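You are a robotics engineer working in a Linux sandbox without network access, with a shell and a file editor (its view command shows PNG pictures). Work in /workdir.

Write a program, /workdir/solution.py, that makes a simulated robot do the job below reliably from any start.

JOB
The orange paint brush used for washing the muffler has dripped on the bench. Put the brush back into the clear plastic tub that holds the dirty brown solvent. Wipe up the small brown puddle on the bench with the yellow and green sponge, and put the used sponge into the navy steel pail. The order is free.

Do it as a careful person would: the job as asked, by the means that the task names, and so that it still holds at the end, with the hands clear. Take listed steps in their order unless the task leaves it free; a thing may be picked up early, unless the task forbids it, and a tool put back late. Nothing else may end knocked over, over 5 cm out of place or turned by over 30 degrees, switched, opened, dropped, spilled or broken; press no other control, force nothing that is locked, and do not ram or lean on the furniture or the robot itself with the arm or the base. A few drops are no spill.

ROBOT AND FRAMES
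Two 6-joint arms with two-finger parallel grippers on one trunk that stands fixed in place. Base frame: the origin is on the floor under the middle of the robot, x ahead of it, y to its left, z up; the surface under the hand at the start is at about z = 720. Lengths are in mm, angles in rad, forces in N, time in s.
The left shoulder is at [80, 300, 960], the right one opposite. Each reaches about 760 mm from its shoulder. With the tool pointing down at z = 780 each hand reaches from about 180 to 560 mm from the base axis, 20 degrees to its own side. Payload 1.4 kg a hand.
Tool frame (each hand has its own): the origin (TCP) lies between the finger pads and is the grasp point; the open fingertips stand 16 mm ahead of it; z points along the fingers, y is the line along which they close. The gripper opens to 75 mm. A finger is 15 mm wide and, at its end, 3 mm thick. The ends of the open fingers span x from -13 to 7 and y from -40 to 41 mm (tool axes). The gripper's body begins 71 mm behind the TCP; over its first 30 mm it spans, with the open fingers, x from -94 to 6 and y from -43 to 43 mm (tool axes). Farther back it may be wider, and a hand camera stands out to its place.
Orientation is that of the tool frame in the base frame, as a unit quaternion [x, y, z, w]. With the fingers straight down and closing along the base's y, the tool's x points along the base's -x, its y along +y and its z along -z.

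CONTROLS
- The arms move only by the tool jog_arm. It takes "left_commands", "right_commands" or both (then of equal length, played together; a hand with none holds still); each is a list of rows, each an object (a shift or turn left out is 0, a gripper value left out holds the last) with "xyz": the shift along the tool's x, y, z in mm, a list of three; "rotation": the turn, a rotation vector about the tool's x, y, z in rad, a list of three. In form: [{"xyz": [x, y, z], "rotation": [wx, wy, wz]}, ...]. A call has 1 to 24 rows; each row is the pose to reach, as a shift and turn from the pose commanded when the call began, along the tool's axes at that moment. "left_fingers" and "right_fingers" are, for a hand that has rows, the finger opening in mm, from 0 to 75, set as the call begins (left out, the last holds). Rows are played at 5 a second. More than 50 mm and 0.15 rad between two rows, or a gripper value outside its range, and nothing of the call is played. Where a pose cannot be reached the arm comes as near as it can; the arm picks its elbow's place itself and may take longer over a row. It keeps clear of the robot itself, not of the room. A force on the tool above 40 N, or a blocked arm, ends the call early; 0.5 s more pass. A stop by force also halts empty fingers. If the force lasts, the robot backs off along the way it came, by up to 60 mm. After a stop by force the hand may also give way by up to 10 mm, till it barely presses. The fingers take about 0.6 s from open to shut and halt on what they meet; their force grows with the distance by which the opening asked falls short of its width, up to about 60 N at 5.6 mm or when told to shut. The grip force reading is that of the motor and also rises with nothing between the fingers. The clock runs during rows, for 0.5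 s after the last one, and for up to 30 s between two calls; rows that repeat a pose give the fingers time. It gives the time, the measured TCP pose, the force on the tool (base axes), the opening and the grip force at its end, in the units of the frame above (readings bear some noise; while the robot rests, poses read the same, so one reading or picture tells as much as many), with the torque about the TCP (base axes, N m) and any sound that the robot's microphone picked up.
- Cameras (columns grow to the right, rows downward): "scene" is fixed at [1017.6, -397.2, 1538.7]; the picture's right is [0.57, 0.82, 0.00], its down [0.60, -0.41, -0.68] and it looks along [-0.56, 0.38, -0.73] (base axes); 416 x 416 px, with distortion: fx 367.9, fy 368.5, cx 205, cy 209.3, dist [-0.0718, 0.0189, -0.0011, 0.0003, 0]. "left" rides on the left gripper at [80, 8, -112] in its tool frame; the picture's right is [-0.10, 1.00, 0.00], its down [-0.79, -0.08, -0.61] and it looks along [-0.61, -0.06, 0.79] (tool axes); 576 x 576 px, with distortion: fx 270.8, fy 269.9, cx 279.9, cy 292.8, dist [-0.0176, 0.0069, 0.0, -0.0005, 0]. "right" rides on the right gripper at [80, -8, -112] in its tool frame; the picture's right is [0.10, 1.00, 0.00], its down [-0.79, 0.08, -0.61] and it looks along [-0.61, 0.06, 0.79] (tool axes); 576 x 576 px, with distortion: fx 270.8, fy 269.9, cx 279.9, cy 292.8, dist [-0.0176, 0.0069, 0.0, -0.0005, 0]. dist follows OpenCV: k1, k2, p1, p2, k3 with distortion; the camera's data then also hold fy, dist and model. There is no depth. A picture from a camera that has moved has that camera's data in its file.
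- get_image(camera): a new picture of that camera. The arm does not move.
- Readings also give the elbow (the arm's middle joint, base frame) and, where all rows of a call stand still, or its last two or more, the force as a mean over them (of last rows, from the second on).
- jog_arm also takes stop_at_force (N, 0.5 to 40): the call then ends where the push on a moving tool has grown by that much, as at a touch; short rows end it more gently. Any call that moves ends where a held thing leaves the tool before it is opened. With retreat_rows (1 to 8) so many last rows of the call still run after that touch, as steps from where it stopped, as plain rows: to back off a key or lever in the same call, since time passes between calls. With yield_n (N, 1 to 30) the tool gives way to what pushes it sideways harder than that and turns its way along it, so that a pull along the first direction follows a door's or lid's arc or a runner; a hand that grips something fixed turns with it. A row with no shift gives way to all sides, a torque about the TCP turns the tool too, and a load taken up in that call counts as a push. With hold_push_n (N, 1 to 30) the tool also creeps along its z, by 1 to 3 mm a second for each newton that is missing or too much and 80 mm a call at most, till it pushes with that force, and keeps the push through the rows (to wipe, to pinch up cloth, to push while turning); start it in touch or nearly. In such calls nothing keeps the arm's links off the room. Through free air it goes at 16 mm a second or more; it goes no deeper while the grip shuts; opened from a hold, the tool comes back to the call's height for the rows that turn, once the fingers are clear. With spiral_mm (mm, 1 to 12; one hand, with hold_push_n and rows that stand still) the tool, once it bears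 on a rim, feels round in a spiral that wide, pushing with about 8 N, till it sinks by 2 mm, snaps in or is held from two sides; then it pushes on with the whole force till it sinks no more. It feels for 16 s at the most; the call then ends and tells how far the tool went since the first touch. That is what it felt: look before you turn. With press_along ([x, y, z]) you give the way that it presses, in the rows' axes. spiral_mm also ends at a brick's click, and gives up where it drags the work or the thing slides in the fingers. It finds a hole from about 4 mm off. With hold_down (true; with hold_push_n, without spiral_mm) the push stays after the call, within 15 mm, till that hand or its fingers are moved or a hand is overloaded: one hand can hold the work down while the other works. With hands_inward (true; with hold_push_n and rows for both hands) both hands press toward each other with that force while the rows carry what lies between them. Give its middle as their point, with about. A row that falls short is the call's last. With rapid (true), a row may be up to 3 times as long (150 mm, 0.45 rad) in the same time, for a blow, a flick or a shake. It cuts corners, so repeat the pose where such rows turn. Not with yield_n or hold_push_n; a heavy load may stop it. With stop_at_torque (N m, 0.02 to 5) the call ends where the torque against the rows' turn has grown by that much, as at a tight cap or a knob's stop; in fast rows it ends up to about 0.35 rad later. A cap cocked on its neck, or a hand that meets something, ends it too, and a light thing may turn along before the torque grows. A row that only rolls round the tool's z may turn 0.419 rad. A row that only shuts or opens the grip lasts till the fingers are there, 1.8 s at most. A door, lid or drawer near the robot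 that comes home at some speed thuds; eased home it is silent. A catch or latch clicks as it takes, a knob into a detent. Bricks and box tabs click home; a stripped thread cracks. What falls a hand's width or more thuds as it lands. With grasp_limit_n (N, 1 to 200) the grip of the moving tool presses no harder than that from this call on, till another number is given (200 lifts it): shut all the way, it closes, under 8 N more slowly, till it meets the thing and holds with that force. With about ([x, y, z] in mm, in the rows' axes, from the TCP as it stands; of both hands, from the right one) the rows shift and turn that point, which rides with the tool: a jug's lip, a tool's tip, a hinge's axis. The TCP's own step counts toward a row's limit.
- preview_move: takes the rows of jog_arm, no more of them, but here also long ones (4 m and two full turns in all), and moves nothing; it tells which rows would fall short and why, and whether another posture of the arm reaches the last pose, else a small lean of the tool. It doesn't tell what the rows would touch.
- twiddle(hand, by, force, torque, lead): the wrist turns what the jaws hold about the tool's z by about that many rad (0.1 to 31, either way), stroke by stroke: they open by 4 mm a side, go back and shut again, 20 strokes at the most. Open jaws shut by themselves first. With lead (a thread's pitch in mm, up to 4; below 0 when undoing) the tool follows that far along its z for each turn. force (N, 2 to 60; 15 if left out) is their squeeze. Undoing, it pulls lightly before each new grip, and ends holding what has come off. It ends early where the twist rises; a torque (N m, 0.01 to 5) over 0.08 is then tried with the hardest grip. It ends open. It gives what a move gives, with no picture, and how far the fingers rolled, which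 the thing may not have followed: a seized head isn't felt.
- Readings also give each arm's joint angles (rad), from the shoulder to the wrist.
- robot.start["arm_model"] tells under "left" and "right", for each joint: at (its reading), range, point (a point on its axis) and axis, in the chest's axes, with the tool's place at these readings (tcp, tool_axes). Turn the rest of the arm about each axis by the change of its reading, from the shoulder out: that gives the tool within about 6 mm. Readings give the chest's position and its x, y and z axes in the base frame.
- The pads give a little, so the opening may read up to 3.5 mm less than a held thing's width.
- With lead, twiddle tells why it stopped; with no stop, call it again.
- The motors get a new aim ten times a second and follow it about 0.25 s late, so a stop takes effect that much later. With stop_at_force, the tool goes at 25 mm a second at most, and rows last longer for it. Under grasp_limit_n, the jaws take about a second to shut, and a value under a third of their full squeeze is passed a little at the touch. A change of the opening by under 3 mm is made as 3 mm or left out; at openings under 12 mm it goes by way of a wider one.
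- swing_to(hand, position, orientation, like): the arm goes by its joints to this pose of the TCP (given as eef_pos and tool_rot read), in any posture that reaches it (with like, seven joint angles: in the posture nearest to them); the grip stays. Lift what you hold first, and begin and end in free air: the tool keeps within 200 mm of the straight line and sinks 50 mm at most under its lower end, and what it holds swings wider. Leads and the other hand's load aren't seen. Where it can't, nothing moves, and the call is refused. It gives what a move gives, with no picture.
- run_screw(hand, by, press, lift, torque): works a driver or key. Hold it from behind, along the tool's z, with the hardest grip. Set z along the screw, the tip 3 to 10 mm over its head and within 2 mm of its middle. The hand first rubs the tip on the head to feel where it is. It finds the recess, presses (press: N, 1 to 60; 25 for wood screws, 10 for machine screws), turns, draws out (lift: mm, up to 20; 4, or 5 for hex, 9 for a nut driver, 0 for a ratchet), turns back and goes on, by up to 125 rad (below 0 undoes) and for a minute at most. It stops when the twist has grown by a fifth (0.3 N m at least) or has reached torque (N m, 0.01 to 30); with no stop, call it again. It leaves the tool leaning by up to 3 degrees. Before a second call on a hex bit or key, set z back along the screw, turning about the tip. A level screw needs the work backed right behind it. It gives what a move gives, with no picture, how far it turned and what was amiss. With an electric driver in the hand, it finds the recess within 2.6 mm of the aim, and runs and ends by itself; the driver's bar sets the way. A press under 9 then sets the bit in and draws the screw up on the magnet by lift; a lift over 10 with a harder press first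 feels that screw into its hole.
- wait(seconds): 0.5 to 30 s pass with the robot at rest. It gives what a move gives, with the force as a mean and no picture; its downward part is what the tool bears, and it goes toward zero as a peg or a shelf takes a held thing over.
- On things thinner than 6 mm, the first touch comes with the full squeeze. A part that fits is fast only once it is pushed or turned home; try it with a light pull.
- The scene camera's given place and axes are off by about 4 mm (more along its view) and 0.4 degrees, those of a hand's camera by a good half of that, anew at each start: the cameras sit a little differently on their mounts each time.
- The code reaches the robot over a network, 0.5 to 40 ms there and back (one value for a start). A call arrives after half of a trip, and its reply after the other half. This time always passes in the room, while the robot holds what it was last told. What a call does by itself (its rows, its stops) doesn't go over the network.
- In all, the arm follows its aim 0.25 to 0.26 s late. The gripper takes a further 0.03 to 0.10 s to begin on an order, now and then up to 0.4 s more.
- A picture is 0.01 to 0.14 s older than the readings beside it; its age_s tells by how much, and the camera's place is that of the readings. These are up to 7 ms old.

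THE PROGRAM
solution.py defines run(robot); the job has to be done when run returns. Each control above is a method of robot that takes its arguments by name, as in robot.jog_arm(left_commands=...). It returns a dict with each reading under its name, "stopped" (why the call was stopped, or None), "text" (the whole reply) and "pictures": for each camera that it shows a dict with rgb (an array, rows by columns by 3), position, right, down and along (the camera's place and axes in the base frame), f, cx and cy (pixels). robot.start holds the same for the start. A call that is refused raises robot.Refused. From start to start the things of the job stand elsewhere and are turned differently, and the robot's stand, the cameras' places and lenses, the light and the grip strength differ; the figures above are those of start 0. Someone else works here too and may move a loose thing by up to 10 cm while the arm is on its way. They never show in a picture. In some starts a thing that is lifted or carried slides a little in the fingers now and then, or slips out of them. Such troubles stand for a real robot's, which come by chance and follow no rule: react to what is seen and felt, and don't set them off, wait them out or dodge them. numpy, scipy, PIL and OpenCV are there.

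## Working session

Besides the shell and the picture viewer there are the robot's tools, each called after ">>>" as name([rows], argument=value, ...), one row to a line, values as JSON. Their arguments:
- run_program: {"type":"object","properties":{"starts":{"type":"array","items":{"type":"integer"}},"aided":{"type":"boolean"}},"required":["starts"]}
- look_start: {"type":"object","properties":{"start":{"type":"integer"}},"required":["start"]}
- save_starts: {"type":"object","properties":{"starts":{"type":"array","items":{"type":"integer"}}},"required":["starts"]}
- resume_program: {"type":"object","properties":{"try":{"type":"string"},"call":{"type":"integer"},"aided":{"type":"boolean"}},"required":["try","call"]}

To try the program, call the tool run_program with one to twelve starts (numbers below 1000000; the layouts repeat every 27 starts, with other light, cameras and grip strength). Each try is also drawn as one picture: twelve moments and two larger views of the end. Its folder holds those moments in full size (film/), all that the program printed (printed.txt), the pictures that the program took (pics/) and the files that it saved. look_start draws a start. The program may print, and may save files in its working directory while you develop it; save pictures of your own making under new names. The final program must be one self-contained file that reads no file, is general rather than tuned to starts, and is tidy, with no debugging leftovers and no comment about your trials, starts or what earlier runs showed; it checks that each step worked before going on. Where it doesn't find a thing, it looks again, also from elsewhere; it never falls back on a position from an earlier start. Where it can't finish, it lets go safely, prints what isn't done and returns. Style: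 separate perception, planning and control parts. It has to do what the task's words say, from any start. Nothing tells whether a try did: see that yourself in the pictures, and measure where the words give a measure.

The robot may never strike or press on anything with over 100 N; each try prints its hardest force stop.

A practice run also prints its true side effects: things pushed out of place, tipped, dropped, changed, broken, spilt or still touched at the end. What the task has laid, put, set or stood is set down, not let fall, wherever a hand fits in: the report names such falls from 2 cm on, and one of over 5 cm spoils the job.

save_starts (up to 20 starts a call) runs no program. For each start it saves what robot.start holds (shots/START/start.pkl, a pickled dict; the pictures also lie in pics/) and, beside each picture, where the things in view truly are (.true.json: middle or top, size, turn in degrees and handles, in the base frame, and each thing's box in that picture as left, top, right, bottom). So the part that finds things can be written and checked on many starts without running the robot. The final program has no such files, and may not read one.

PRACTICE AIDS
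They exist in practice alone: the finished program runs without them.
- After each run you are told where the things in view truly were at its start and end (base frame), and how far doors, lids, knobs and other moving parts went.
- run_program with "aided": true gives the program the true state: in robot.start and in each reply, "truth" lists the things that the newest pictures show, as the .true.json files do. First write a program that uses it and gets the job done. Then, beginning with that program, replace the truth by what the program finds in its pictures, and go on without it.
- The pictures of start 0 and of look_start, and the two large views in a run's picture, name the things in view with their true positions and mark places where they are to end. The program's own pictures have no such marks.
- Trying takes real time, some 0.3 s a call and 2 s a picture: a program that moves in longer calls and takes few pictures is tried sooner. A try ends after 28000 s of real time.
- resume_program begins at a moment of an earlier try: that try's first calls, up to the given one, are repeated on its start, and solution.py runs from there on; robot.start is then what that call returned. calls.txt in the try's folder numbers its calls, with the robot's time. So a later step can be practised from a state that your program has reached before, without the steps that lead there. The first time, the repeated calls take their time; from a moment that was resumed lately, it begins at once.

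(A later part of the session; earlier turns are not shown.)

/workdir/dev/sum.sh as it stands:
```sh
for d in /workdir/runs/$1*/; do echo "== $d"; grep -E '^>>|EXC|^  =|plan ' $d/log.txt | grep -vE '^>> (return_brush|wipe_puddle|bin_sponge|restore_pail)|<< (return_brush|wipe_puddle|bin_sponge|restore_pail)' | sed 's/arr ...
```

View /workdir/v/a.png

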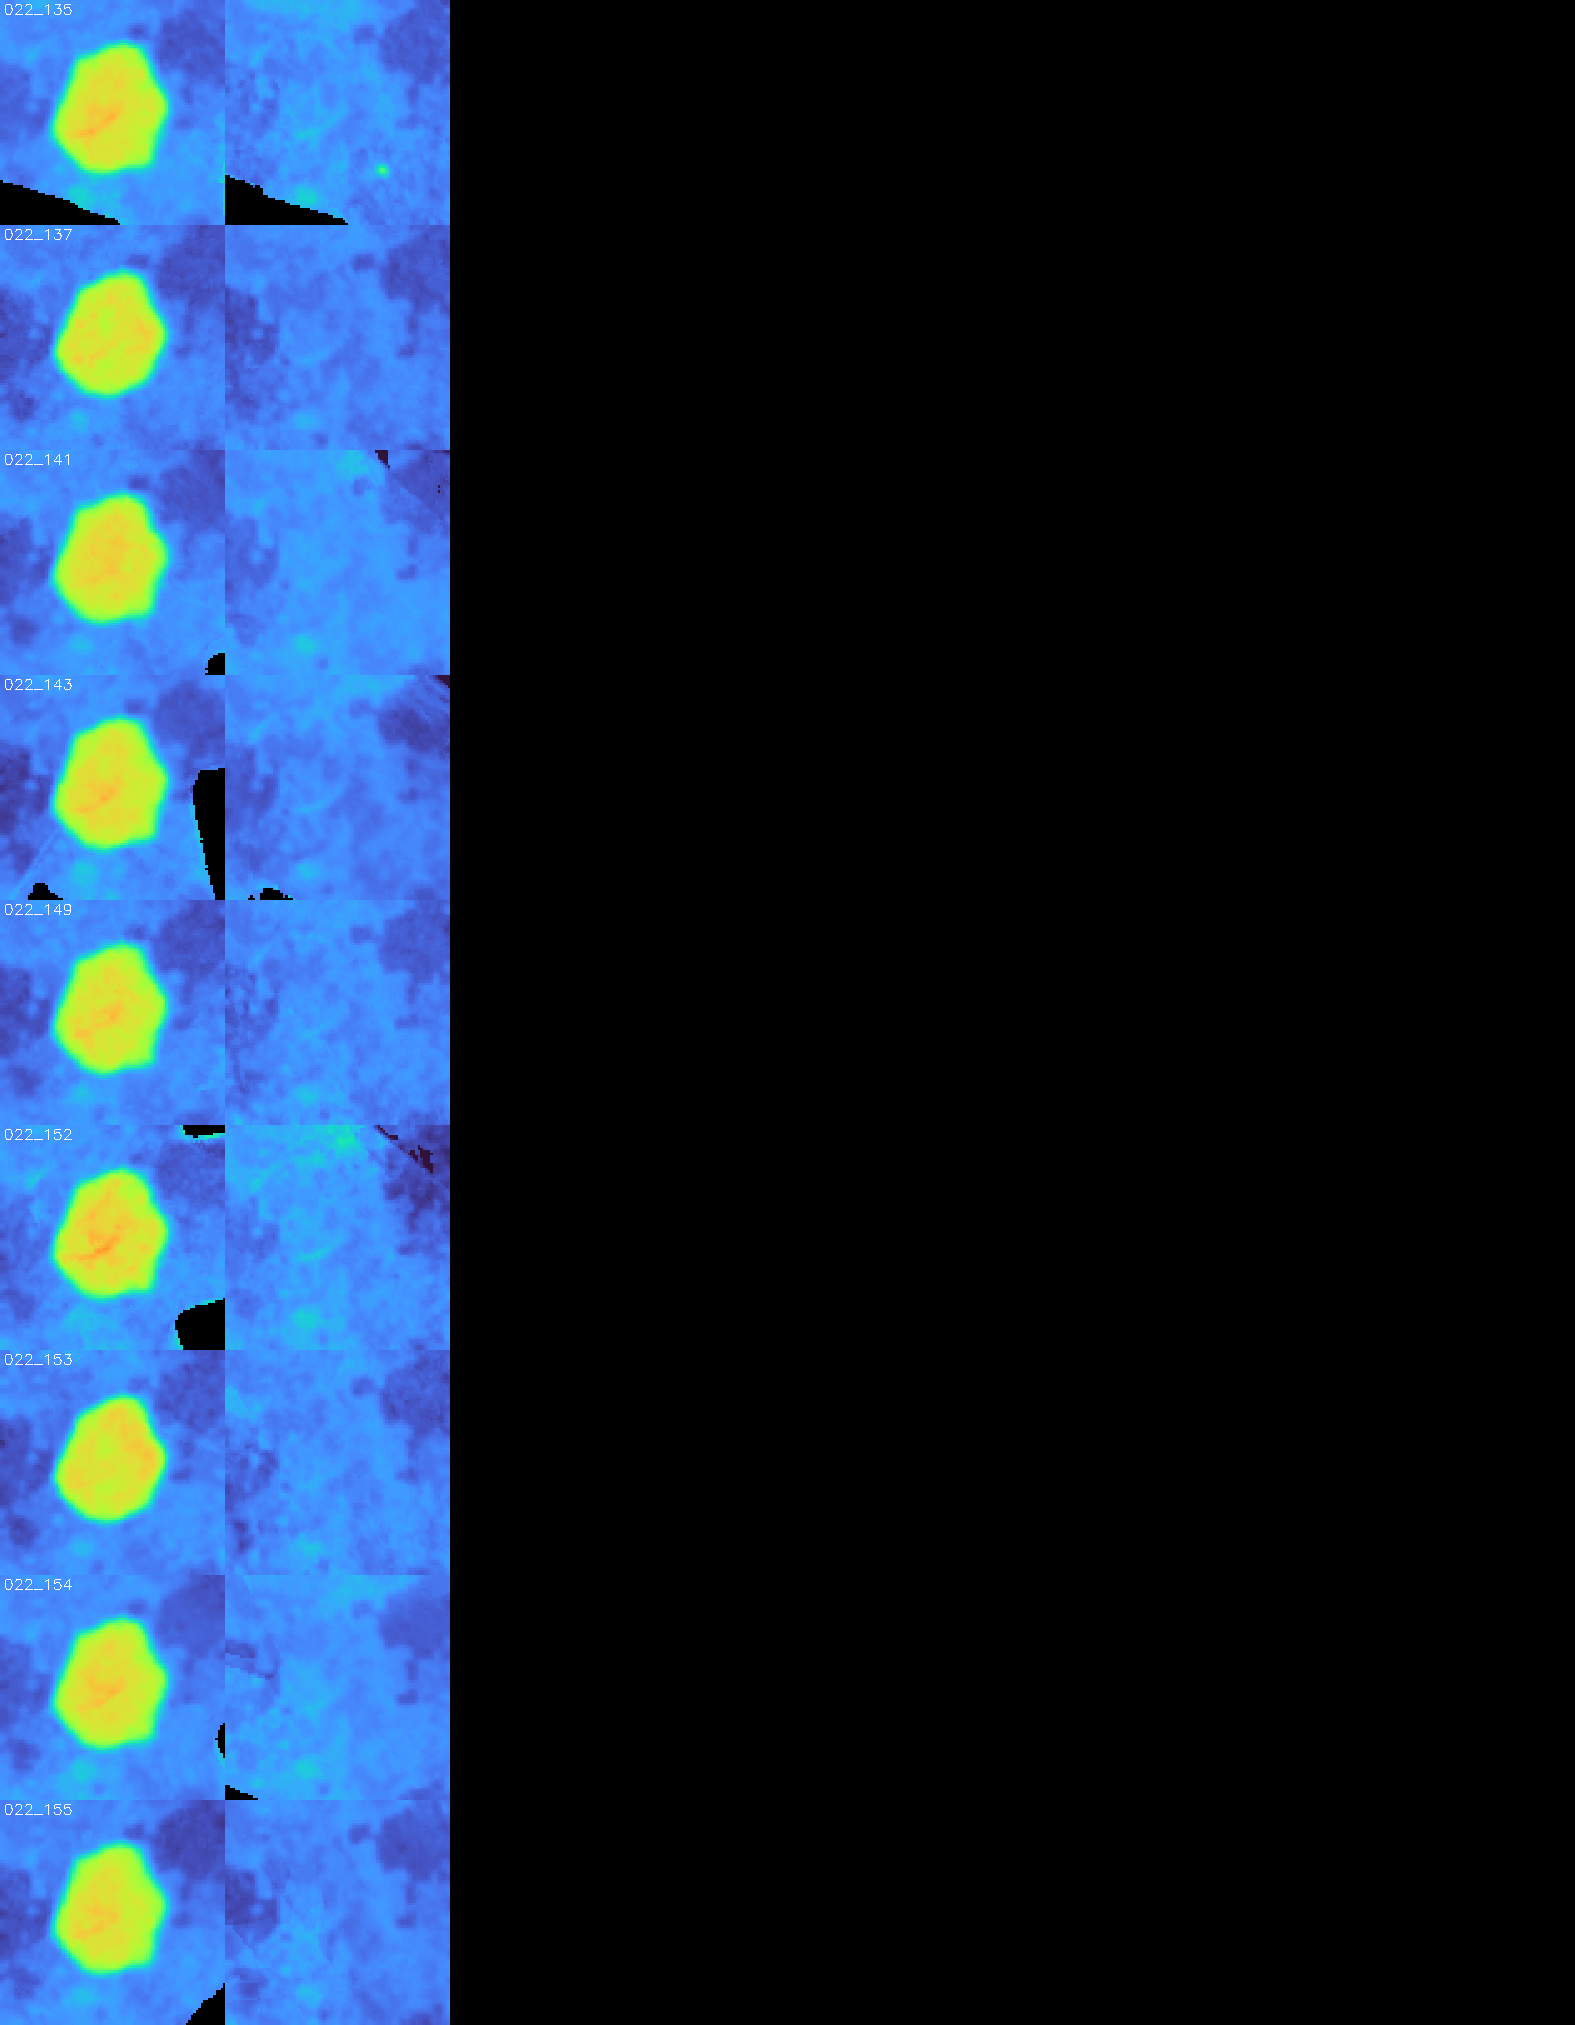

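>>> run_program(starts=[159,160,161,1000,2001,3002,40003,500004,600005], aided=true)

```text
start 159: the program ran to its end; ended at 293 s after 195 calls; force stops 0; side effects: none; picture: runs/023_start159/film.png
truly, at the start (base frame, mm): orange paint brush middle [281.0, -92.0, 726.0], turned -91.0 degrees; clear plastic tub middle [345.0, 199.0, 749.0], turned -123.0 degrees; sponge middle [547.0, 123.0, 736.0]; navy steel pail middle [649.0, -183.0, 795.0], turned 153.0 degrees; chrome heat shield middle [675.0, 185.0, 728.0], turned -76.0 degrees; exhaust paint lid middle [675.0, 55.0, 722.0], turned -90.0 degrees
truly, at the end (base frame, mm): orange paint brush middle [335.0, 206.0, 759.0], turned -33.0 degrees; clear plastic tub middle [346.0, 199.0, 749.0], turned -123.0 degrees; sponge middle [599.0, -109.0, 740.0]; navy steel pail middle [615.0, -101.0, 795.0], turned 165.0 degrees; chrome heat shield middle [675.0, 185.0, 728.0], turned -76.0 degrees
t293 real1489 pics62 ['the pail has moved', 'the pail has moved']

start 160: the program ran to its end; ended at 289 s after 210 calls; force stops 0; side effects: none; picture: runs/023_start160/film.png
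truly, at the start (base frame, mm): orange paint brush middle [401.0, -32.0, 726.0], turned -87.0 degrees; clear plastic tub middle [520.0, 303.0, 749.0], turned -31.0 degrees; sponge middle [621.0, 123.0, 736.0]; navy steel pail middle [631.0, -118.0, 795.0], turned -155.0 degrees; chrome heat shield middle [725.0, 285.0, 728.0], turned -76.0 degrees; exhaust paint lid middle [725.0, 155.0, 722.0], turned -90.0 degrees
truly, at the end (base frame, mm): orange paint brush middle [507.0, 283.0, 761.0], turned 60.0 degrees; clear plastic tub middle [520.0, 303.0, 749.0], turned -31.0 degrees; sponge middle [609.0, -131.0, 740.0]; navy steel pail middle [628.0, -123.0, 795.0], turned -150.0 degrees; chrome heat shield middle [725.0, 285.0, 728.0], turned -76.0 degrees
t289 real1454 pics72

start 161: the program ran to its end; ended at 305 s after 187 calls; force stops 0; side effects: none; picture: runs/023_start161/film.png
truly, at the start (base frame, mm): orange paint brush middle [378.0, -260.0, 726.0], turned 117.0 degrees; clear plastic tub middle [403.0, 261.0, 749.0], turned 67.0 degrees; sponge middle [611.0, 215.0, 736.0]; navy steel pail middle [705.0, -123.0, 795.0], turned -107.0 degrees; chrome heat shield middle [725.0, 235.0, 728.0], turned -76.0 degrees; exhaust paint lid middle [725.0, 105.0, 722.0], turned -90.0 degrees
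truly, at the end (base frame, mm): orange paint brush middle [387.0, 273.0, 760.0], turned -22.0 degrees; clear plastic tub middle [403.0, 261.0, 749.0], turned 67.0 degrees; sponge middle [690.0, -123.0, 740.0]; navy steel pail middle [704.0, -120.0, 795.0], turned -110.0 degrees
t305 real1517 pics53

start 1000: the program ran to its end; ended at 328 s after 247 calls; force stops 2, the hardest at 40 N; side effects: none; picture: runs/023_start1000/film.png
truly, at the start (base frame, mm): orange paint brush middle [363.0, -188.0, 726.0], turned 158.0 degrees; clear plastic tub middle [406.0, 250.0, 749.0], turned -82.0 degrees; sponge middle [578.0, 42.0, 736.0]; navy steel pail middle [609.0, -158.0, 795.0], turned 126.0 degrees; chrome heat shield middle [675.0, 235.0, 728.0], turned -76.0 degrees; exhaust paint lid middle [675.0, 105.0, 722.0], turned -90.0 degrees; steel parts tray middle [810.0, 245.0, 734.0], turned -88.0 degrees
truly, at the end (base frame, mm): orange paint brush middle [383.0, 247.0, 761.0], turned 8.0 degrees; clear plastic tub middle [406.0, 250.0, 749.0], turned -82.0 degrees; sponge middle [594.0, -121.0, 740.0]; navy steel pail middle [608.0, -156.0, 795.0], turned 126.0 degrees; chrome heat shield middle [675.0, 235.0, 728.0], turned -76.0 degrees
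t328 real1635 pics88 ['the right arm stopped: stopped in row 1 (right hand): the force on the', 'the left arm stopped: stopped in row 5 (left hand): the force on the t']

start 2001: the program ran to its end; ended at 339 s after 239 calls; force stops 0; side effects: none; picture: runs/023_start2001/film.png
truly, at the start (base frame, mm): orange paint brush middle [471.0, -221.0, 726.0], turned -15.0 degrees; clear plastic tub middle [529.0, 255.0, 749.0], turned 58.0 degrees; sponge middle [657.0, 58.0, 736.0]; navy steel pail middle [746.0, -108.0, 795.0], turned -172.0 degrees; chrome heat shield middle [775.0, 235.0, 728.0], turned -76.0 degrees
truly, at the end (base frame, mm): orange paint brush middle [509.0, 267.0, 761.0], turned -30.0 degrees; clear plastic tub middle [529.0, 255.0, 749.0], turned 57.0 degrees; sponge middle [700.0, -111.0, 740.0]; navy steel pail middle [737.0, -106.0, 795.0], turned -178.0 degrees
t339 real1619 pics77 ['the left arm stopped: stopped in row 5 (left hand): the held thing lef', 'the left arm stopped: stopped in row 4 (left hand): the held thing lef']

start 3002: the program ran to its end; ended at 304 s after 200 calls; force stops 0; side effects: none; picture: runs/023_start3002/film.png
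truly, at the start (base frame, mm): orange paint brush middle [425.0, -291.0, 726.0], turned 167.0 degrees; clear plastic tub middle [389.0, 253.0, 749.0], turned 134.0 degrees; sponge middle [612.0, 57.0, 736.0]; navy steel pail middle [642.0, -186.0, 795.0], turned -98.0 degrees; chrome heat shield middle [725.0, 235.0, 728.0], turned -76.0 degrees; exhaust paint lid middle [725.0, 105.0, 722.0], turned -90.0 degrees
truly, at the end (base frame, mm): orange paint brush middle [372.0, 241.0, 760.0], turned 45.0 degrees; clear plastic tub middle [389.0, 253.0, 749.0], turned 134.0 degrees; sponge middle [645.0, -217.0, 740.0]; navy steel pail middle [640.0, -188.0, 795.0], turned -90.0 degrees
t304 real1366 pics63 ['the left arm stopped: stopped in row 7 (left hand): the held thing lef']

start 40003: the program ran to its end; ended at 205 s after 145 calls; force stops 0; side effects: none; picture: runs/023_start40003/film.png
truly, at the start (base frame, mm): orange paint brush middle [305.0, -137.0, 726.0], turned -91.0 degrees; clear plastic tub middle [353.0, 209.0, 749.0], turned 116.0 degrees; sponge middle [546.0, 131.0, 736.0]; navy steel pail middle [544.0, -184.0, 795.0], turned -173.0 degrees; chrome heat shield middle [675.0, 235.0, 728.0], turned -76.0 degrees; exhaust paint lid middle [675.0, 105.0, 722.0], turned -90.0 degrees; steel parts tray middle [810.0, 245.0, 734.0], turned -88.0 degrees
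truly, at the end (base frame, mm): orange paint brush middle [338.0, 199.0, 760.0], turned 27.0 degrees; clear plastic tub middle [353.0, 209.0, 749.0], turned 116.0 degrees; sponge middle [526.0, -189.0, 740.0]; navy steel pail middle [544.0, -184.0, 795.0], turned -173.0 degrees; chrome heat shield middle [675.0, 235.0, 728.0], turned -76.0 degrees
t205 real1125 pics48

start 500004: the program ran to its end; ended at 270 s after 174 calls; force stops 0; side effects: none; picture: runs/023_start500004/film.png
truly, at the start (base frame, mm): orange paint brush middle [395.0, -214.0, 726.0], turned -47.0 degrees; clear plastic tub middle [400.0, 287.0, 749.0], turned 139.0 degrees; sponge middle [578.0, 111.0, 736.0]; navy steel pail middle [672.0, -157.0, 795.0], turned 90.0 degrees; chrome heat shield middle [675.0, 285.0, 728.0], turned -76.0 degrees; exhaust paint lid middle [675.0, 155.0, 722.0], turned -90.0 degrees; copper exhaust gasket middle [750.0, 100.0, 722.0], turned -90.0 degrees; steel parts tray middle [810.0, 295.0, 734.0], turned -88.0 degrees
truly, at the end (base frame, mm): orange paint brush middle [386.0, 269.0, 761.0], turned 50.0 degrees; clear plastic tub middle [400.0, 287.0, 749.0], turned 139.0 degrees; sponge middle [651.0, -165.0, 740.0]; navy steel pail middle [668.0, -159.0, 795.0], turned 92.0 degrees; chrome heat shield middle [675.0, 285.0, 728.0], turned -76.0 degrees; exhaust paint lid middle [675.0, 155.0, 722.0], turned -90.0 degrees
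t270 real1213 pics54 ['the left arm stopped: stopped in row 4 (left hand): the held thing lef']

start 600005: the program ran to its end; ended at 250 s after 180 calls; force stops 0; side effects: none; picture: runs/023_start600005/film.png
truly, at the start (base frame, mm): orange paint brush middle [338.0, -131.0, 726.0], turned 66.0 degrees; clear plastic tub middle [414.0, 176.0, 749.0], turned 113.0 degrees; sponge middle [587.0, 83.0, 736.0]; navy steel pail middle [534.0, -155.0, 795.0], turned -108.0 degrees; chrome heat shield middle [675.0, 235.0, 728.0], turned -76.0 degrees; exhaust paint lid middle [675.0, 105.0, 722.0], turned -90.0 degrees; steel parts tray middle [810.0, 245.0, 734.0], turned -88.0 degrees
truly, at the end (base frame, mm): orange paint brush middle [393.0, 169.0, 761.0], turned 23.0 degrees; clear plastic tub middle [413.0, 177.0, 749.0], turned 113.0 degrees; sponge middle [451.0, -220.0, 740.0]; navy steel pail middle [470.0, -215.0, 795.0], turned -108.0 degrees; chrome heat shield middle [675.0, 235.0, 728.0], turned -76.0 degrees
t250 real1301 pics58
```

```bash
cd /workdir; dev/sum.sh 023 3000 | sed 's/ = drift [^;]*;//g'
```

```text
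== /workdir/runs/023_start1000/
>> survey t0; = find_puddle 1775, [419.3, 37.5], [ 90., 102.];>> take brush t23; plan brush right, [ 356. , -186.9, 736.7], lean 5, cost 0.5;>> lay t39;<< lay EXC Setback the right arm stopped: stopped in row 1 right hand: the force on the tool passed its limit at 40 N the readings are from after the stop; the commanded pose is now the measured one;>> take brush t56; plan brush left, [321.3, 11.5, 737. ], lean 0, cost 0.0;>> lean_brush t74; plan tub left, [357.5, 246.3, 779.3], lean 20, cost 0.0; = find_anyhow [367.8 250.6 764.7] y8 a0.93 s1.00 e2.8, pitch -20;>> take sponge t95; plan sponge left, [562.6, 41. , 747.2], lean 15, cost 1.5;<< take EXC Setback the left arm stopped: stopped in row 5 left hand: the force on the tool passed its limit at 40 N the readings are from after the stop; the commanded pose is now the measured one; = wiping 1775 share 1.00 [96, 64, 64];>> wipe t133; = puddle_remains 0;>> lay t214;>> move_pail t227; plan pail right, [ 538. , -171.3, 855.2], lean 25, cost 0.0;>> take sponge t252; plan sponge right, [351., -55., 751.], lean 0, cost 0.0;>> lower_sponge t270; plan pail right, [ 495.3, -137.7, 928.9], lean 7, cost 6.2; = sponge_in_pail True;>> move_pail t305; plan pail right, [ 406.8, -202. , 803. ], lean 50, cost 0.0;>> clear_hands t323;

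== /workdir/runs/023_start159/
>> survey t0; = find_puddle 1640, [440.6, -21.2], [88., 98.];>> take brush t24; plan brush left, [289.5, -78. , 737. ], lean 0, cost 0.0;>> lean_brush t43; plan tub left, [329.1, 213.1, 778.8], lean 20, cost 0.0; plan tub left, [332.2, 209. , 777.9], lean 24, cost 0.0; = find_anyhow [340.6 204.8 764.3] y-34 a0.90 s1.00 e2.5, pitch -25;>> take sponge t66; plan sponge left, [547.9, 125. , 747. ], lean 0, cost 0.0; plan sponge left, [556.8, 121.6, 747. ], lean 0, cost 0.0; = wiping 1640 share 1.00 [88, 64, 64];>> wipe t81;<< wipe EXC Setback the pail has moved; = puddle_remains 1699; = wiping 1699 share 1.00 [88, 88, 64, 48];>> wipe t95; = puddle_remains 0;>> lay t178;>> move_pail t190; plan pail right, [ 595.9, -202.2, 855.2], lean 25, cost 0.0;<< move_pail EXC Setback the pail has moved;>> move_pail t201; plan pail right, [ 567.3, -129.1, 855.2], lean 25, cost 0.0;>> take sponge t219; plan sponge right, [363.6, -56. , 751. ], lean 0, cost 0.0;>> lower_sponge t239; plan pail right, [ 487.4, -157.6, 923.5], lean 9, cost 8.2; = sponge_in_pail True;>> move_pail t268; plan pail right, [ 407.4, -185.7, 803. ], lean 50, cost 0.0;>> clear_hands t288;

== /workdir/runs/023_start160/
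>> survey t0; = find_puddle 1775, [479.4, 87.9], [ 90., 104.];>> take brush t23; plan brush left, [399.4, -10. , 736.2], lean 10, cost 1.0;>> lean_brush t42; plan tub left, [495.5, 276.7, 777.9], lean 10, cost 0.0; = find_anyhow [499.5 289.7 765.8] y62 a0.87 s1.00 e3.1, pitch -19;>> take sponge t68; plan sponge left, [607.4, 132.7, 744.2], lean 25, cost 2.5; = wiping 1775 share 1.00 [96, 88, 64];>> wipe t83; = puddle_remains 0;>> lay t152;>> move_pail t168; plan pail right, [ 567.4, -132.1, 855.2], lean 25, cost 0.0;>> take sponge t193; plan sponge right, [381.7, -16.7, 751. ], lean 0, cost 0.0;>> lower_sponge t236; plan pail right, [ 485.4, -161.2, 924.6], lean 9, cost 7.3; = sponge_in_pail True;>> move_pail t265; plan pail right, [ 407.4, -193.8, 803. ], lean 50, cost 0.0;>> clear_hands t284;

== /workdir/runs/023_start161/
>> survey t0; = find_puddle 1636, [480. , 33.4], [88., 98.];>> take brush t23; plan brush right, [ 385.1, -276. , 737. ], lean 0, cost 0.0;>> lay t39;>> take brush t57; plan brush left, [397.7, 13.6, 737. ], lean 0, cost 0.0;>> lean_brush t75; plan tub left, [368. , 274.8, 777.5], lean 20, cost 0.0; = find_anyhow [383.5 270.6 763.7] y-22 a0.94 s1.00 e2.5, pitch -21;>> take sponge t96; plan sponge left, [603.3, 215.1, 747.3], lean 10, cost 1.0; = wiping 1636 share 1.00 [96, 64, 64];>> wipe t114; = puddle_remains 0;>> lay t192;>> move_pail t204; plan pail right, [ 645.8, -136.4, 853.4], lean 35, cost 0.0;>> take sponge t230; plan sponge right, [402.9, -24.5, 751. ], lean 0, cost 0.0;>> lower_sponge t249; plan pail right, [ 503.5, -172.5, 924. ], lean 9, cost 7.9; = sponge_in_pail True;>> move_pail t278; plan pail right, [ 422.6, -190.3, 803. ], lean 50, cost 0.0;>> clear_hands t300;

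== /workdir/runs/023_start2001/
>> survey t0; = find_puddle 1611, [531. , 35.7], [86., 96.];>> take brush t24; plan brush right, [ 458.2, -214.8, 737. ], lean 0, cost 0.0; plan brush right, [ 530.7, -258.7, 737. ], lean 0, cost 0.0;>> lay t41;>> take brush t58; plan brush left, [457.6, 18.9, 735. ], lean 20, cost 2.0;>> lean_brush t77; plan tub left, [493.8, 278.8, 779.4], lean 5, cost 0.0;<< lean_brush EXC Setback the left arm stopped: stopped in row 5 left hand: the held thing left the tool; the commanded pose is now the measured one;>> take brush t83; plan brush left, [449.9, 78.5, 735. ], lean 20, cost 2.0; plan brush left, [457.6, 72.4, 735. ], lean 20, cost 2.0;>> lean_brush t94; plan tub left, [493. , 277.5, 778. ], lean 0, cost 0.0;<< lean_brush EXC Setback the left arm stopped: stopped in row 4 left hand: the held thing left the tool; the commanded pose is now the measured one;>> take brush t98; plan brush left, [451.3, 109.6, 735. ], lean 20, cost 2.0; plan brush left, [460.4, 101.4, 736.2], lean 10, cost 1.0;>> lean_brush t110; plan tub left, [487.5, 279. , 777.1], lean 13, cost 0.0; = find_anyhow [505.2 272.7 762.7] y-30 a0.86 s1.00 e2.6, pitch -18;>> take sponge t131; plan sponge left, [642. , 64. , 741.3], lean 40, cost 4.0; = wiping 1611 share 1.00 [96, 72, 64];>> wipe t150; = puddle_remains 0;>> lay t212;>> move_pail t224; plan pail right, [ 701.3, -109.7, 850. ], lean 50, cost 0.0;>> take sponge t254; plan sponge right, [442.3, -1.8, 752.9], lean 8, cost 2.5;>> lower_sponge t275; plan pail right, [ 502.4, -122.7, 924.5], lean 12, cost 5.3; = sponge_in_pail True;>> move_pail t310; plan pail right, [ 414.5, -189.8, 803. ], lean 50, cost 0.0;>> clear_hands t333;

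== /workdir/runs/023_start3002/
>> survey t0; = find_puddle 1591, [493.8, 26.2], [86., 96.];>> take brush t23; plan brush right, [ 439.1, -298. , 737. ], lean 0, cost 0.0;>> lay t41;>> take brush t61; plan brush left, [401. , -18.1, 737. ], lean 0, cost 0.0;<< take EXC Setback the left arm stopped: stopped in row 7 left hand: the held thing left the tool; the commanded pose is now the measured one;>> take brush t90; plan brush left, [394.8, -11.8, 737. ], lean 0, cost 0.0;>> lean_brush t107; plan tub left, [380.2, 221.8, 779.3], lean 20, cost 0.0; = find_anyhow [390.6 232.5 761.8] y44 a0.97 s1.00 e3.0, pitch -19;>> take sponge t130; plan sponge left, [616.2, 50.4, 742.4], lean 35, cost 3.5; = wiping 1591 share 1.00 [96, 80];>> wipe t147; = puddle_remains 0;>> lay t193;>> move_pail t205; plan pail right, [ 588.4, -211.6, 855.2], lean 25, cost 0.0;>> take sponge t229; plan sponge right, [421.8, -74. , 751.2], lean 5, cost 0.5;>> lower_sponge t247; plan pail right, [ 524.5, -264.2, 924.8], lean 7, cost 6.0; = sponge_in_pail True;>> move_pail t280; plan pail right, [ 416.1, -241.8, 803. ], lean 50, cost 0.0;>> clear_hands t299;

== /workdir/runs/023_start40003/
>> survey t0; = find_puddle 1763, [434. , 36.7], [ 88., 102.];>> take brush t23; plan brush left, [ 309.6, -118.9, 737. ], lean 0, cost 0.0;>> lean_brush t46; plan tub left, [323.8, 193.2, 779.6], lean 20, cost 0.0; = find_anyhow [339.8 202.5 763. ] y28 a0.98 s1.00 e3.0, pitch -18;>> take sponge t71; plan sponge left, [543. , 140.1, 746.2], lean 10, cost 1.0; = wiping 1763 share 1.00 [96, 80];>> wipe t86; = puddle_remains 0;>> lay t136;>> take sponge t149; plan sponge right, [391.5, -51.5, 751. ], lean 0, cost 0.0;>> lower_sponge t170; plan pail right, [ 502.8, -188.7, 924.1], lean 9, cost 7.7; = sponge_in_pail True;>>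 clear_hands t202;

== /workdir/runs/023_start500004/
>> survey t0; = find_puddle 1661, [433.7, 85.8], [ 88., 100.];>> take brush t23; plan brush left, [ 381.9, -195.2, 733.4], lean 30, cost 3.0;>> lean_brush t44; plan tub left, [374.6, 256.6, 782. ], lean 6, cost 0.0;<< lean_brush EXC Setback the left arm stopped: stopped in row 4 left hand: the held thing left the tool; the commanded pose is now the measured one;>> take brush t58; plan brush left, [ 393.8, -117.4, 735.7], lean 15, cost 1.5;>> lean_brush t75; plan tub left, [378.1, 259. , 777.4], lean 5, cost 0.0; = find_anyhow [391. 277.2 765.9] y50 a0.88 s1.00 e3.1, pitch -19;>> take sponge t98; plan sponge left, [578.9, 122.7, 745. ], lean 20, cost 2.0; = wiping 1661 share 1.00 [96, 80];>> wipe t114; = puddle_remains 0;>> lay t161;>> move_pail t172; plan pail right, [ 611.4, -167.1, 854.4], lean 30, cost 0.0;>> take sponge t197; plan sponge right, [377.1, -52.7, 751. ], lean 0, cost 0.0;>> lower_sponge t216; plan pail right, [ 491.3, -194.6, 924. ], lean 9, cost 7.7; = sponge_in_pail True;>> move_pail t245; plan pail right, [ 410.8, -213.1, 803. ], lean 50, cost 0.0;>> clear_hands t265;

== /workdir/runs/023_start600005/
>> survey t0; = find_puddle 1754, [423.7, 36.5], [ 90., 102.];>> take brush t23; plan brush right, [ 326.7, -142.1, 737.2], lean 15, cost 1.5;>> lay t40;>> take brush t60; plan brush left, [354.1, 10.3, 737. ], lean 0, cost 0.0;>> lean_brush t81; plan tub left, [376.3, 162.4, 778.7], lean 20, cost 0.0; = find_anyhow [385.1 170.5 764.4] y24 a0.92 s1.00 e3.1, pitch -18;>> take sponge t102; plan sponge left, [571.1, 86.3, 745. ], lean 20, cost 2.0; = wiping 1754 share 1.00 [80, 96, 64];>> wipe t118; = puddle_remains 0;>> lay t181;>> take sponge t194; plan sponge right, [339.9, -57.6, 751. ], lean 0, cost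 0.0;>> lower_sponge t217; plan pail right, [ 418.4, -223.7, 928.8], lean 5, cost 7.7; = sponge_in_pail True;>> clear_hands t248;
```

```bash
cd /workdir && grep -n -B14 -A12 "EXC Setback the .* arm stopped" runs/023_start1000/log.txt | cut -c1-330
```

```text
39->> lay t39
40-    r t41.9 g>lay>travel>swing n5 R8.4 pos [ 354.6 -166.4  779.8] err [ 1.6 -1.4  1.3] F [-2.0, -2.4, 1.1] w 15.1 g 28.4  
41-  LOOK 13 scene R1.6/1.7 pail [ 597.3 -153.8  720. ] y153 a1.00 s0.98 e4.0 d[-11.7   4.2] | tub [393.1 250.9 720. ] y10 a0.98 s1.00 e6.4 d[-12.9   0.9] | sponge [562.9  47.6 736. ] y91 a0.99 s1.00 e4.8 d[-15.1   5.6]
42-    r t43.7 g>lay>travel>swing n6 R6.6 pos [ 350.9 -134.5  778.5] err [ 0.4 -2.6  1.1] F [-2.7, -1.6, 0.4] w 15.1 g 28.4  
43-  LOOK 14 scene R1.1/1.1 pail [ 597.3 -153.7  720. ] y21 a1.00 s1.00 e3.9 d[-11.7   4.3] | tub [392.8 251.2 720. ] y9 a0.98 s1.00 e6.3 d[-13.2   1.2] | sponge [563.1  47.9 736. ] y91 a1.00 s1.00 e4.7 d[-14.9   5.9]
44-    r t45.5 g>lay>travel>swing n6 R5.9 pos [347.7 -97.9 777.4] err [ 1.3 -1.1  1.8] F [-3.5, -1.9, 0.6] w 15.1 g 27.7  
45-  LOOK 15 scene R1.0/1.1 pail [ 597.4 -153.7  720. ] y9 a1.00 s1.00 e3.9 d[-11.6   4.3] | tub [393.  250.8 720. ] y10 a0.98 s1.00 e6.4 d[-13.    0.8] | sponge [563.   47.5 736. ] y90 a1.00 s1.00 e4.7 d[-15.    5.5]
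46-    r t48.9 g>lay>travel>swing n14 R10.5 pos [322.4   3.4 770.8] err [ 2.4 -0.   2.1] F [0.4, 0.5, -0.4] w 15.1 g 28.1  
47-  LOOK 16 right R1.7/2.1 
48-      held brush [ 8.7  0.6 10.7] pitch -10.7 load [322.2  -4.8 759.3] truth {'centre': [336.0, -9.0, 755.0], 'size': [187.0, 28.0, 12.0], 'yaw': -91.0, 'tilt': 4}
49-    r t50.6 __enter__>lowered>follow>slide n4 R5.7 pos [319.2   3.4 753.7] err [ 1.6 -0.1  4.1] F [0.7, 0.5, 1.1] w 15.1 g 28.5  
50-    r t51.9 __enter__>lowered>follow>slide n4 R4.4 pos [319.5   4.3 743.2] err [ 1.1  0.8 14.6] F [-3.0, -3.6, 8.3] w 15.1 g 28.3  
51-    r t52.8 g>lay>open_to>fingers n3 R2.0 pos [323.4   4.5 740.7] err [0. 0. 0.] F [1.9, 2.3, -1.2] w 36.1 g 0.0 stopped in row 1 (right hand): the force on the tool passed its limit at 40 N (the readings are from after the stop); the commanded pose is now the me ['stops so far: 1, the hardest at 40 N']
52-    r t54.3 __exit__>lowered>nudge>slide n5 R4.3 pos [318.9  -1.5 769.3] err [-4.4 -6.  -9.4] F [0.2, 1.0, -2.2] w 36.1 g 0.0  ['stops so far: 1, the hardest at 40 N']
53:<< lay EXC Setback the right arm stopped: stopped in row 1 (right hand): the force on the tool passed its limit at 40 N (the readings are from after the stop); the commanded pose is now the measured one
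54:<< return_brush EXC Setback the right arm stopped: stopped in row 1 (right hand): the force on the tool passed its limit at 40 N (the readings are from after the stop); the commanded pose is now the measured one
55->> return_brush t54
56-  LOOK 17 scene R1.9/2.0 pail [ 596.9 -154.1  720. ] y10 a1.00 s1.00 e3.9 d[-12.1   3.9] | tub [392.4 250.5 720. ] y10 a0.98 s1.00 e6.4 d[-13.6   0.5] | sponge [562.3  47.4 736. ] y90 a1.00 s1.00 e4.7 d[-15.7   5.4]
57-    r t56.3 views_of>view_from>travel>swing n7 R4.3 pos [325.    9.6 873.3] err [-3.9  1.6 -2.6] F [-4.5, -4.1, -0.5] w 36.1 g 0.0  ['stops so far: 1, the hardest at 40 N']
58-  LOOK 18 right R1.6/2.2 brush [321.3  -5.5 726. ] y-90 a0.99 s0.97 e2.2 d[-11.7   2.5] | sponge [565.1  43.9 736. ] y90 a1.00 s0.65 e3.7 d[-12.9   1.9]
59->> take brush t56
60-  plan brush ('left', array([321.3,  11.5, 737. ]), 'lean 0', 'cost 0.0') 0.0s
61-    r t60.2 use>park>travel>swing n14 R8.1 pos [ 319.2 -339.5  921.7] err [-0.8  0.5 -3.3] F [3.0, 0.1, 1.0] w 36.1 g 0.1  ['stops so far: 1, the hardest at 40 N']
62-    l t61.5 close_in>close_in>open_to>fingers n3 R3.3 pos [321.7 340.1 922.2] err [ 1.4 -0.3 -2.2] F [-0.4, -0.3, 0.2] w 49.9 g 0.0  ['stops so far: 1, the hardest at 40 N']
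63-    l t64.9 close_in>close_in>travel>swing n14 R9.0 pos [320.8  15.1 816.3] err [-0.6  3.6 -2.7] F [-3.1, 3.7, 0.4] w 49.9 g 0.1  ['stops so far: 1, the hardest at 40 N']
64-  LOOK 19 left R1.5/2.1 pail [ 596.3 -154.6  720. ] y11 a0.93 s0.23 e7.0 d[-12.7   3.4] | brush [319.2  -6.5 726. ] y-90 a0.99 s1.00 e2.0 d[-13.8   1.5] | sponge [563.4  45.1 736. ] y92 a1.00 s0.19 e4.7 d[-14.6   3.1]
65-    l t66.5 close_in>close_in>travel>swing n3 R4.9 pos [321.2   8.5 768. ] err [ 1.8 -2.  -1. ] F [0.7, 0.0, 1.5] w 49.9 g 0.1  ['stops so far: 1, the hardest at 40 N']
66-  LOOK 20 left R1.9/2.4 brush [318.5  -5.9 726. ] y-90 a0.95 s1.00 e1.8 d[-14.5   2.1]
--
119-    l t118.7 close_in>close_in>travel>swing n6 R4.6 pos [527.8  47.8 851.6] err [ 3.5 -0.4 -1.7] F [-5.4, 1.4, 0.2] w 74.8 g 0.2  ['stops so far: 1, the hardest at 40 N']
120-  LOOK 37 scene R1.2/1.2 pail [ 598.7 -153.4  720. ] y112 a1.00 s1.00 e4.1 d[-10.3   4.6] | sponge [564.8  49.  736. ] y90 a1.00 s0.74 e5.1 d[-13.2   7. ]
121-    l t120.5 close_in>close_in>travel>swing n6 R4.5 pos [536.9  48.3 837.4] err [ 0.3  0.4 -4. ] F [1.1, -0.6, 0.8] w 74.8 g 0.0  ['stops so far: 1, the hardest at 40 N']
122-  LOOK 38 scene R1.4/1.5 pail [ 598.7 -153.5  720. ] y111 a1.00 s1.00 e4.1 d[-10.3   4.5]
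123-    l t122.3 close_in>close_in>travel>swing n6 R4.3 pos [552.4  54.8 826.7] err [ 0.7 -1.2 -2.5] F [-8.1, 2.0, 1.2] w 74.8 g 0.1  ['stops so far: 1, the hardest at 40 N']
124-  LOOK 39 left R1.5/2.3 
125-  LOOK 40 scene R3.0/3.0 pail [ 598.6 -153.3  720. ] y100 a1.00 s1.00 e4.1 d[-10.4   4.7] | sponge [564.4  48.7 736. ] y90 a1.00 s0.82 e5.1 d[-13.6   6.7]
126-    l t124.2 close_in>close_in>travel>swing n3 R5.2 pos [570.1  49.  781.4] err [ 5.  -0.4  2.1] F [-13.9, 3.2, 1.3] w 74.8 g 0.0  ['stops so far: 1, the hardest at 40 N']
127-  LOOK 41 left R2.4/3.2 sponge [563.4  43.8 736. ] y92 a0.73 s0.86 e1.5 d[-12.6   1.8]
128-  = drift [10.  -3.4]
129-    l t126.5 __enter__>lowered>follow>slide n4 R10.3 pos [569.3  45.  755.4] err [ 1.   2.9 -4.8] F [-3.3, 2.4, 1.5] w 74.8 g 0.1  ['stops so far: 1, the hardest at 40 N']
130-    l t127.6 __enter__>lowered>follow>slide n3 R6.0 pos [576.2  40.8 753.4] err [3.9 2.1 1.4] F [-8.9, 4.1, 1.5] w 74.8 g 0.1  ['stops so far: 1, the hardest at 40 N']
131-    l t130.1 fetch_sponge>g>take>fingers n3 R17.4 pos [563.4  45.2 735.1] err [ -8.9   6.5 -16.9] F [-32.0, 10.7, 2.1] w 49.9 g 7.0  ['stops so far: 1, the hardest at 40 N']
132-    l t131.5 __exit__>lowered>nudge>slide n5 R11.9 pos [540.4  52.  730.3] err [0. 0. 0.] F [-6.4, 3.1, -1.0] w 49.9 g 7.0 stopped in row 5 (left hand): the force on the tool passed its limit at 40 N (the readings are from after the stop); the commanded pose is now the mea ['stops so far: 2, the hardest at 40 N']
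133:<< take EXC Setback the left arm stopped: stopped in row 5 (left hand): the force on the tool passed its limit at 40 N (the readings are from after the stop); the commanded pose is now the measured one
134:<< wipe_puddle EXC Setback the left arm stopped: stopped in row 5 (left hand): the force on the tool passed its limit at 40 N (the readings are from after the stop); the commanded pose is now the measured one
135-    l t132.6 run>attempt>check_grip>fingers n3 R6.9 pos [548.5  49.1 733.4] err [ 8.1 -2.9  3.1] F [10.9, -4.5, -2.3] w 49.9 g 7.0  ['stops so far: 2, the hardest at 40 N']
136->> wipe_puddle t133
137-  = wiping 1775 share 1.00 [96, 64, 64]
138->> wipe t133
139-    l t134.9 g>wipe>travel>swing n6 R15.3 pos [522.   37.8 748. ] err [ 9.2 -2.7  9.1] F [-7.4, 2.4, 0.6] w 49.9 g 6.7  ['stops so far: 2, the hardest at 40 N']
140-  LOOK 42 scene R2.4/2.4 pail [ 599.2 -154.1  720. ] y-176 a1.00 s1.00 e4.1 d[-9.8  3.9]
141-    l t137.1 g>wipe>travel>swing n8 R13.0 pos [484.4  36.  749.6] err [ 6.1 -0.   1.3] F [1.4, 0.5, -1.3] w 49.9 g 6.6  ['stops so far: 2, the hardest at 40 N']
142-  LOOK 43 scene R2.5/2.6 pail [ 599.1 -154.   720. ] y160 a1.00 s1.00 e4.0 d[-9.9  4. ]
143-    l t139.4 g>wipe>travel>swing n9 R15.2 pos [449.5  41.8 759.6] err [ 7.4 -0.8  1. ] F [7.2, -2.8, -1.3] w 49.9 g 7.1  ['stops so far: 2, the hardest at 40 N']
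144-  LOOK 44 scene R2.1/2.2 pail [ 599.1 -154.2  720. ] y159 a1.00 s1.00 e4.1 d[-9.9  3.8]
145-    l t141.6 g>wipe>travel>swing n8 R14.5 pos [424.8  53.5 767.9] err [ 5.5 -0.7  0.3] F [2.1, -1.1, -1.7] w 49.9 g 6.9  ['stops so far: 2, the hardest at 40 N']
146-  LOOK 45 scene R2.5/2.5 pail [ 599.  -154.1  720. ] y153 a1.00 s1.00 e4.0 d[-10.    3.9]
```

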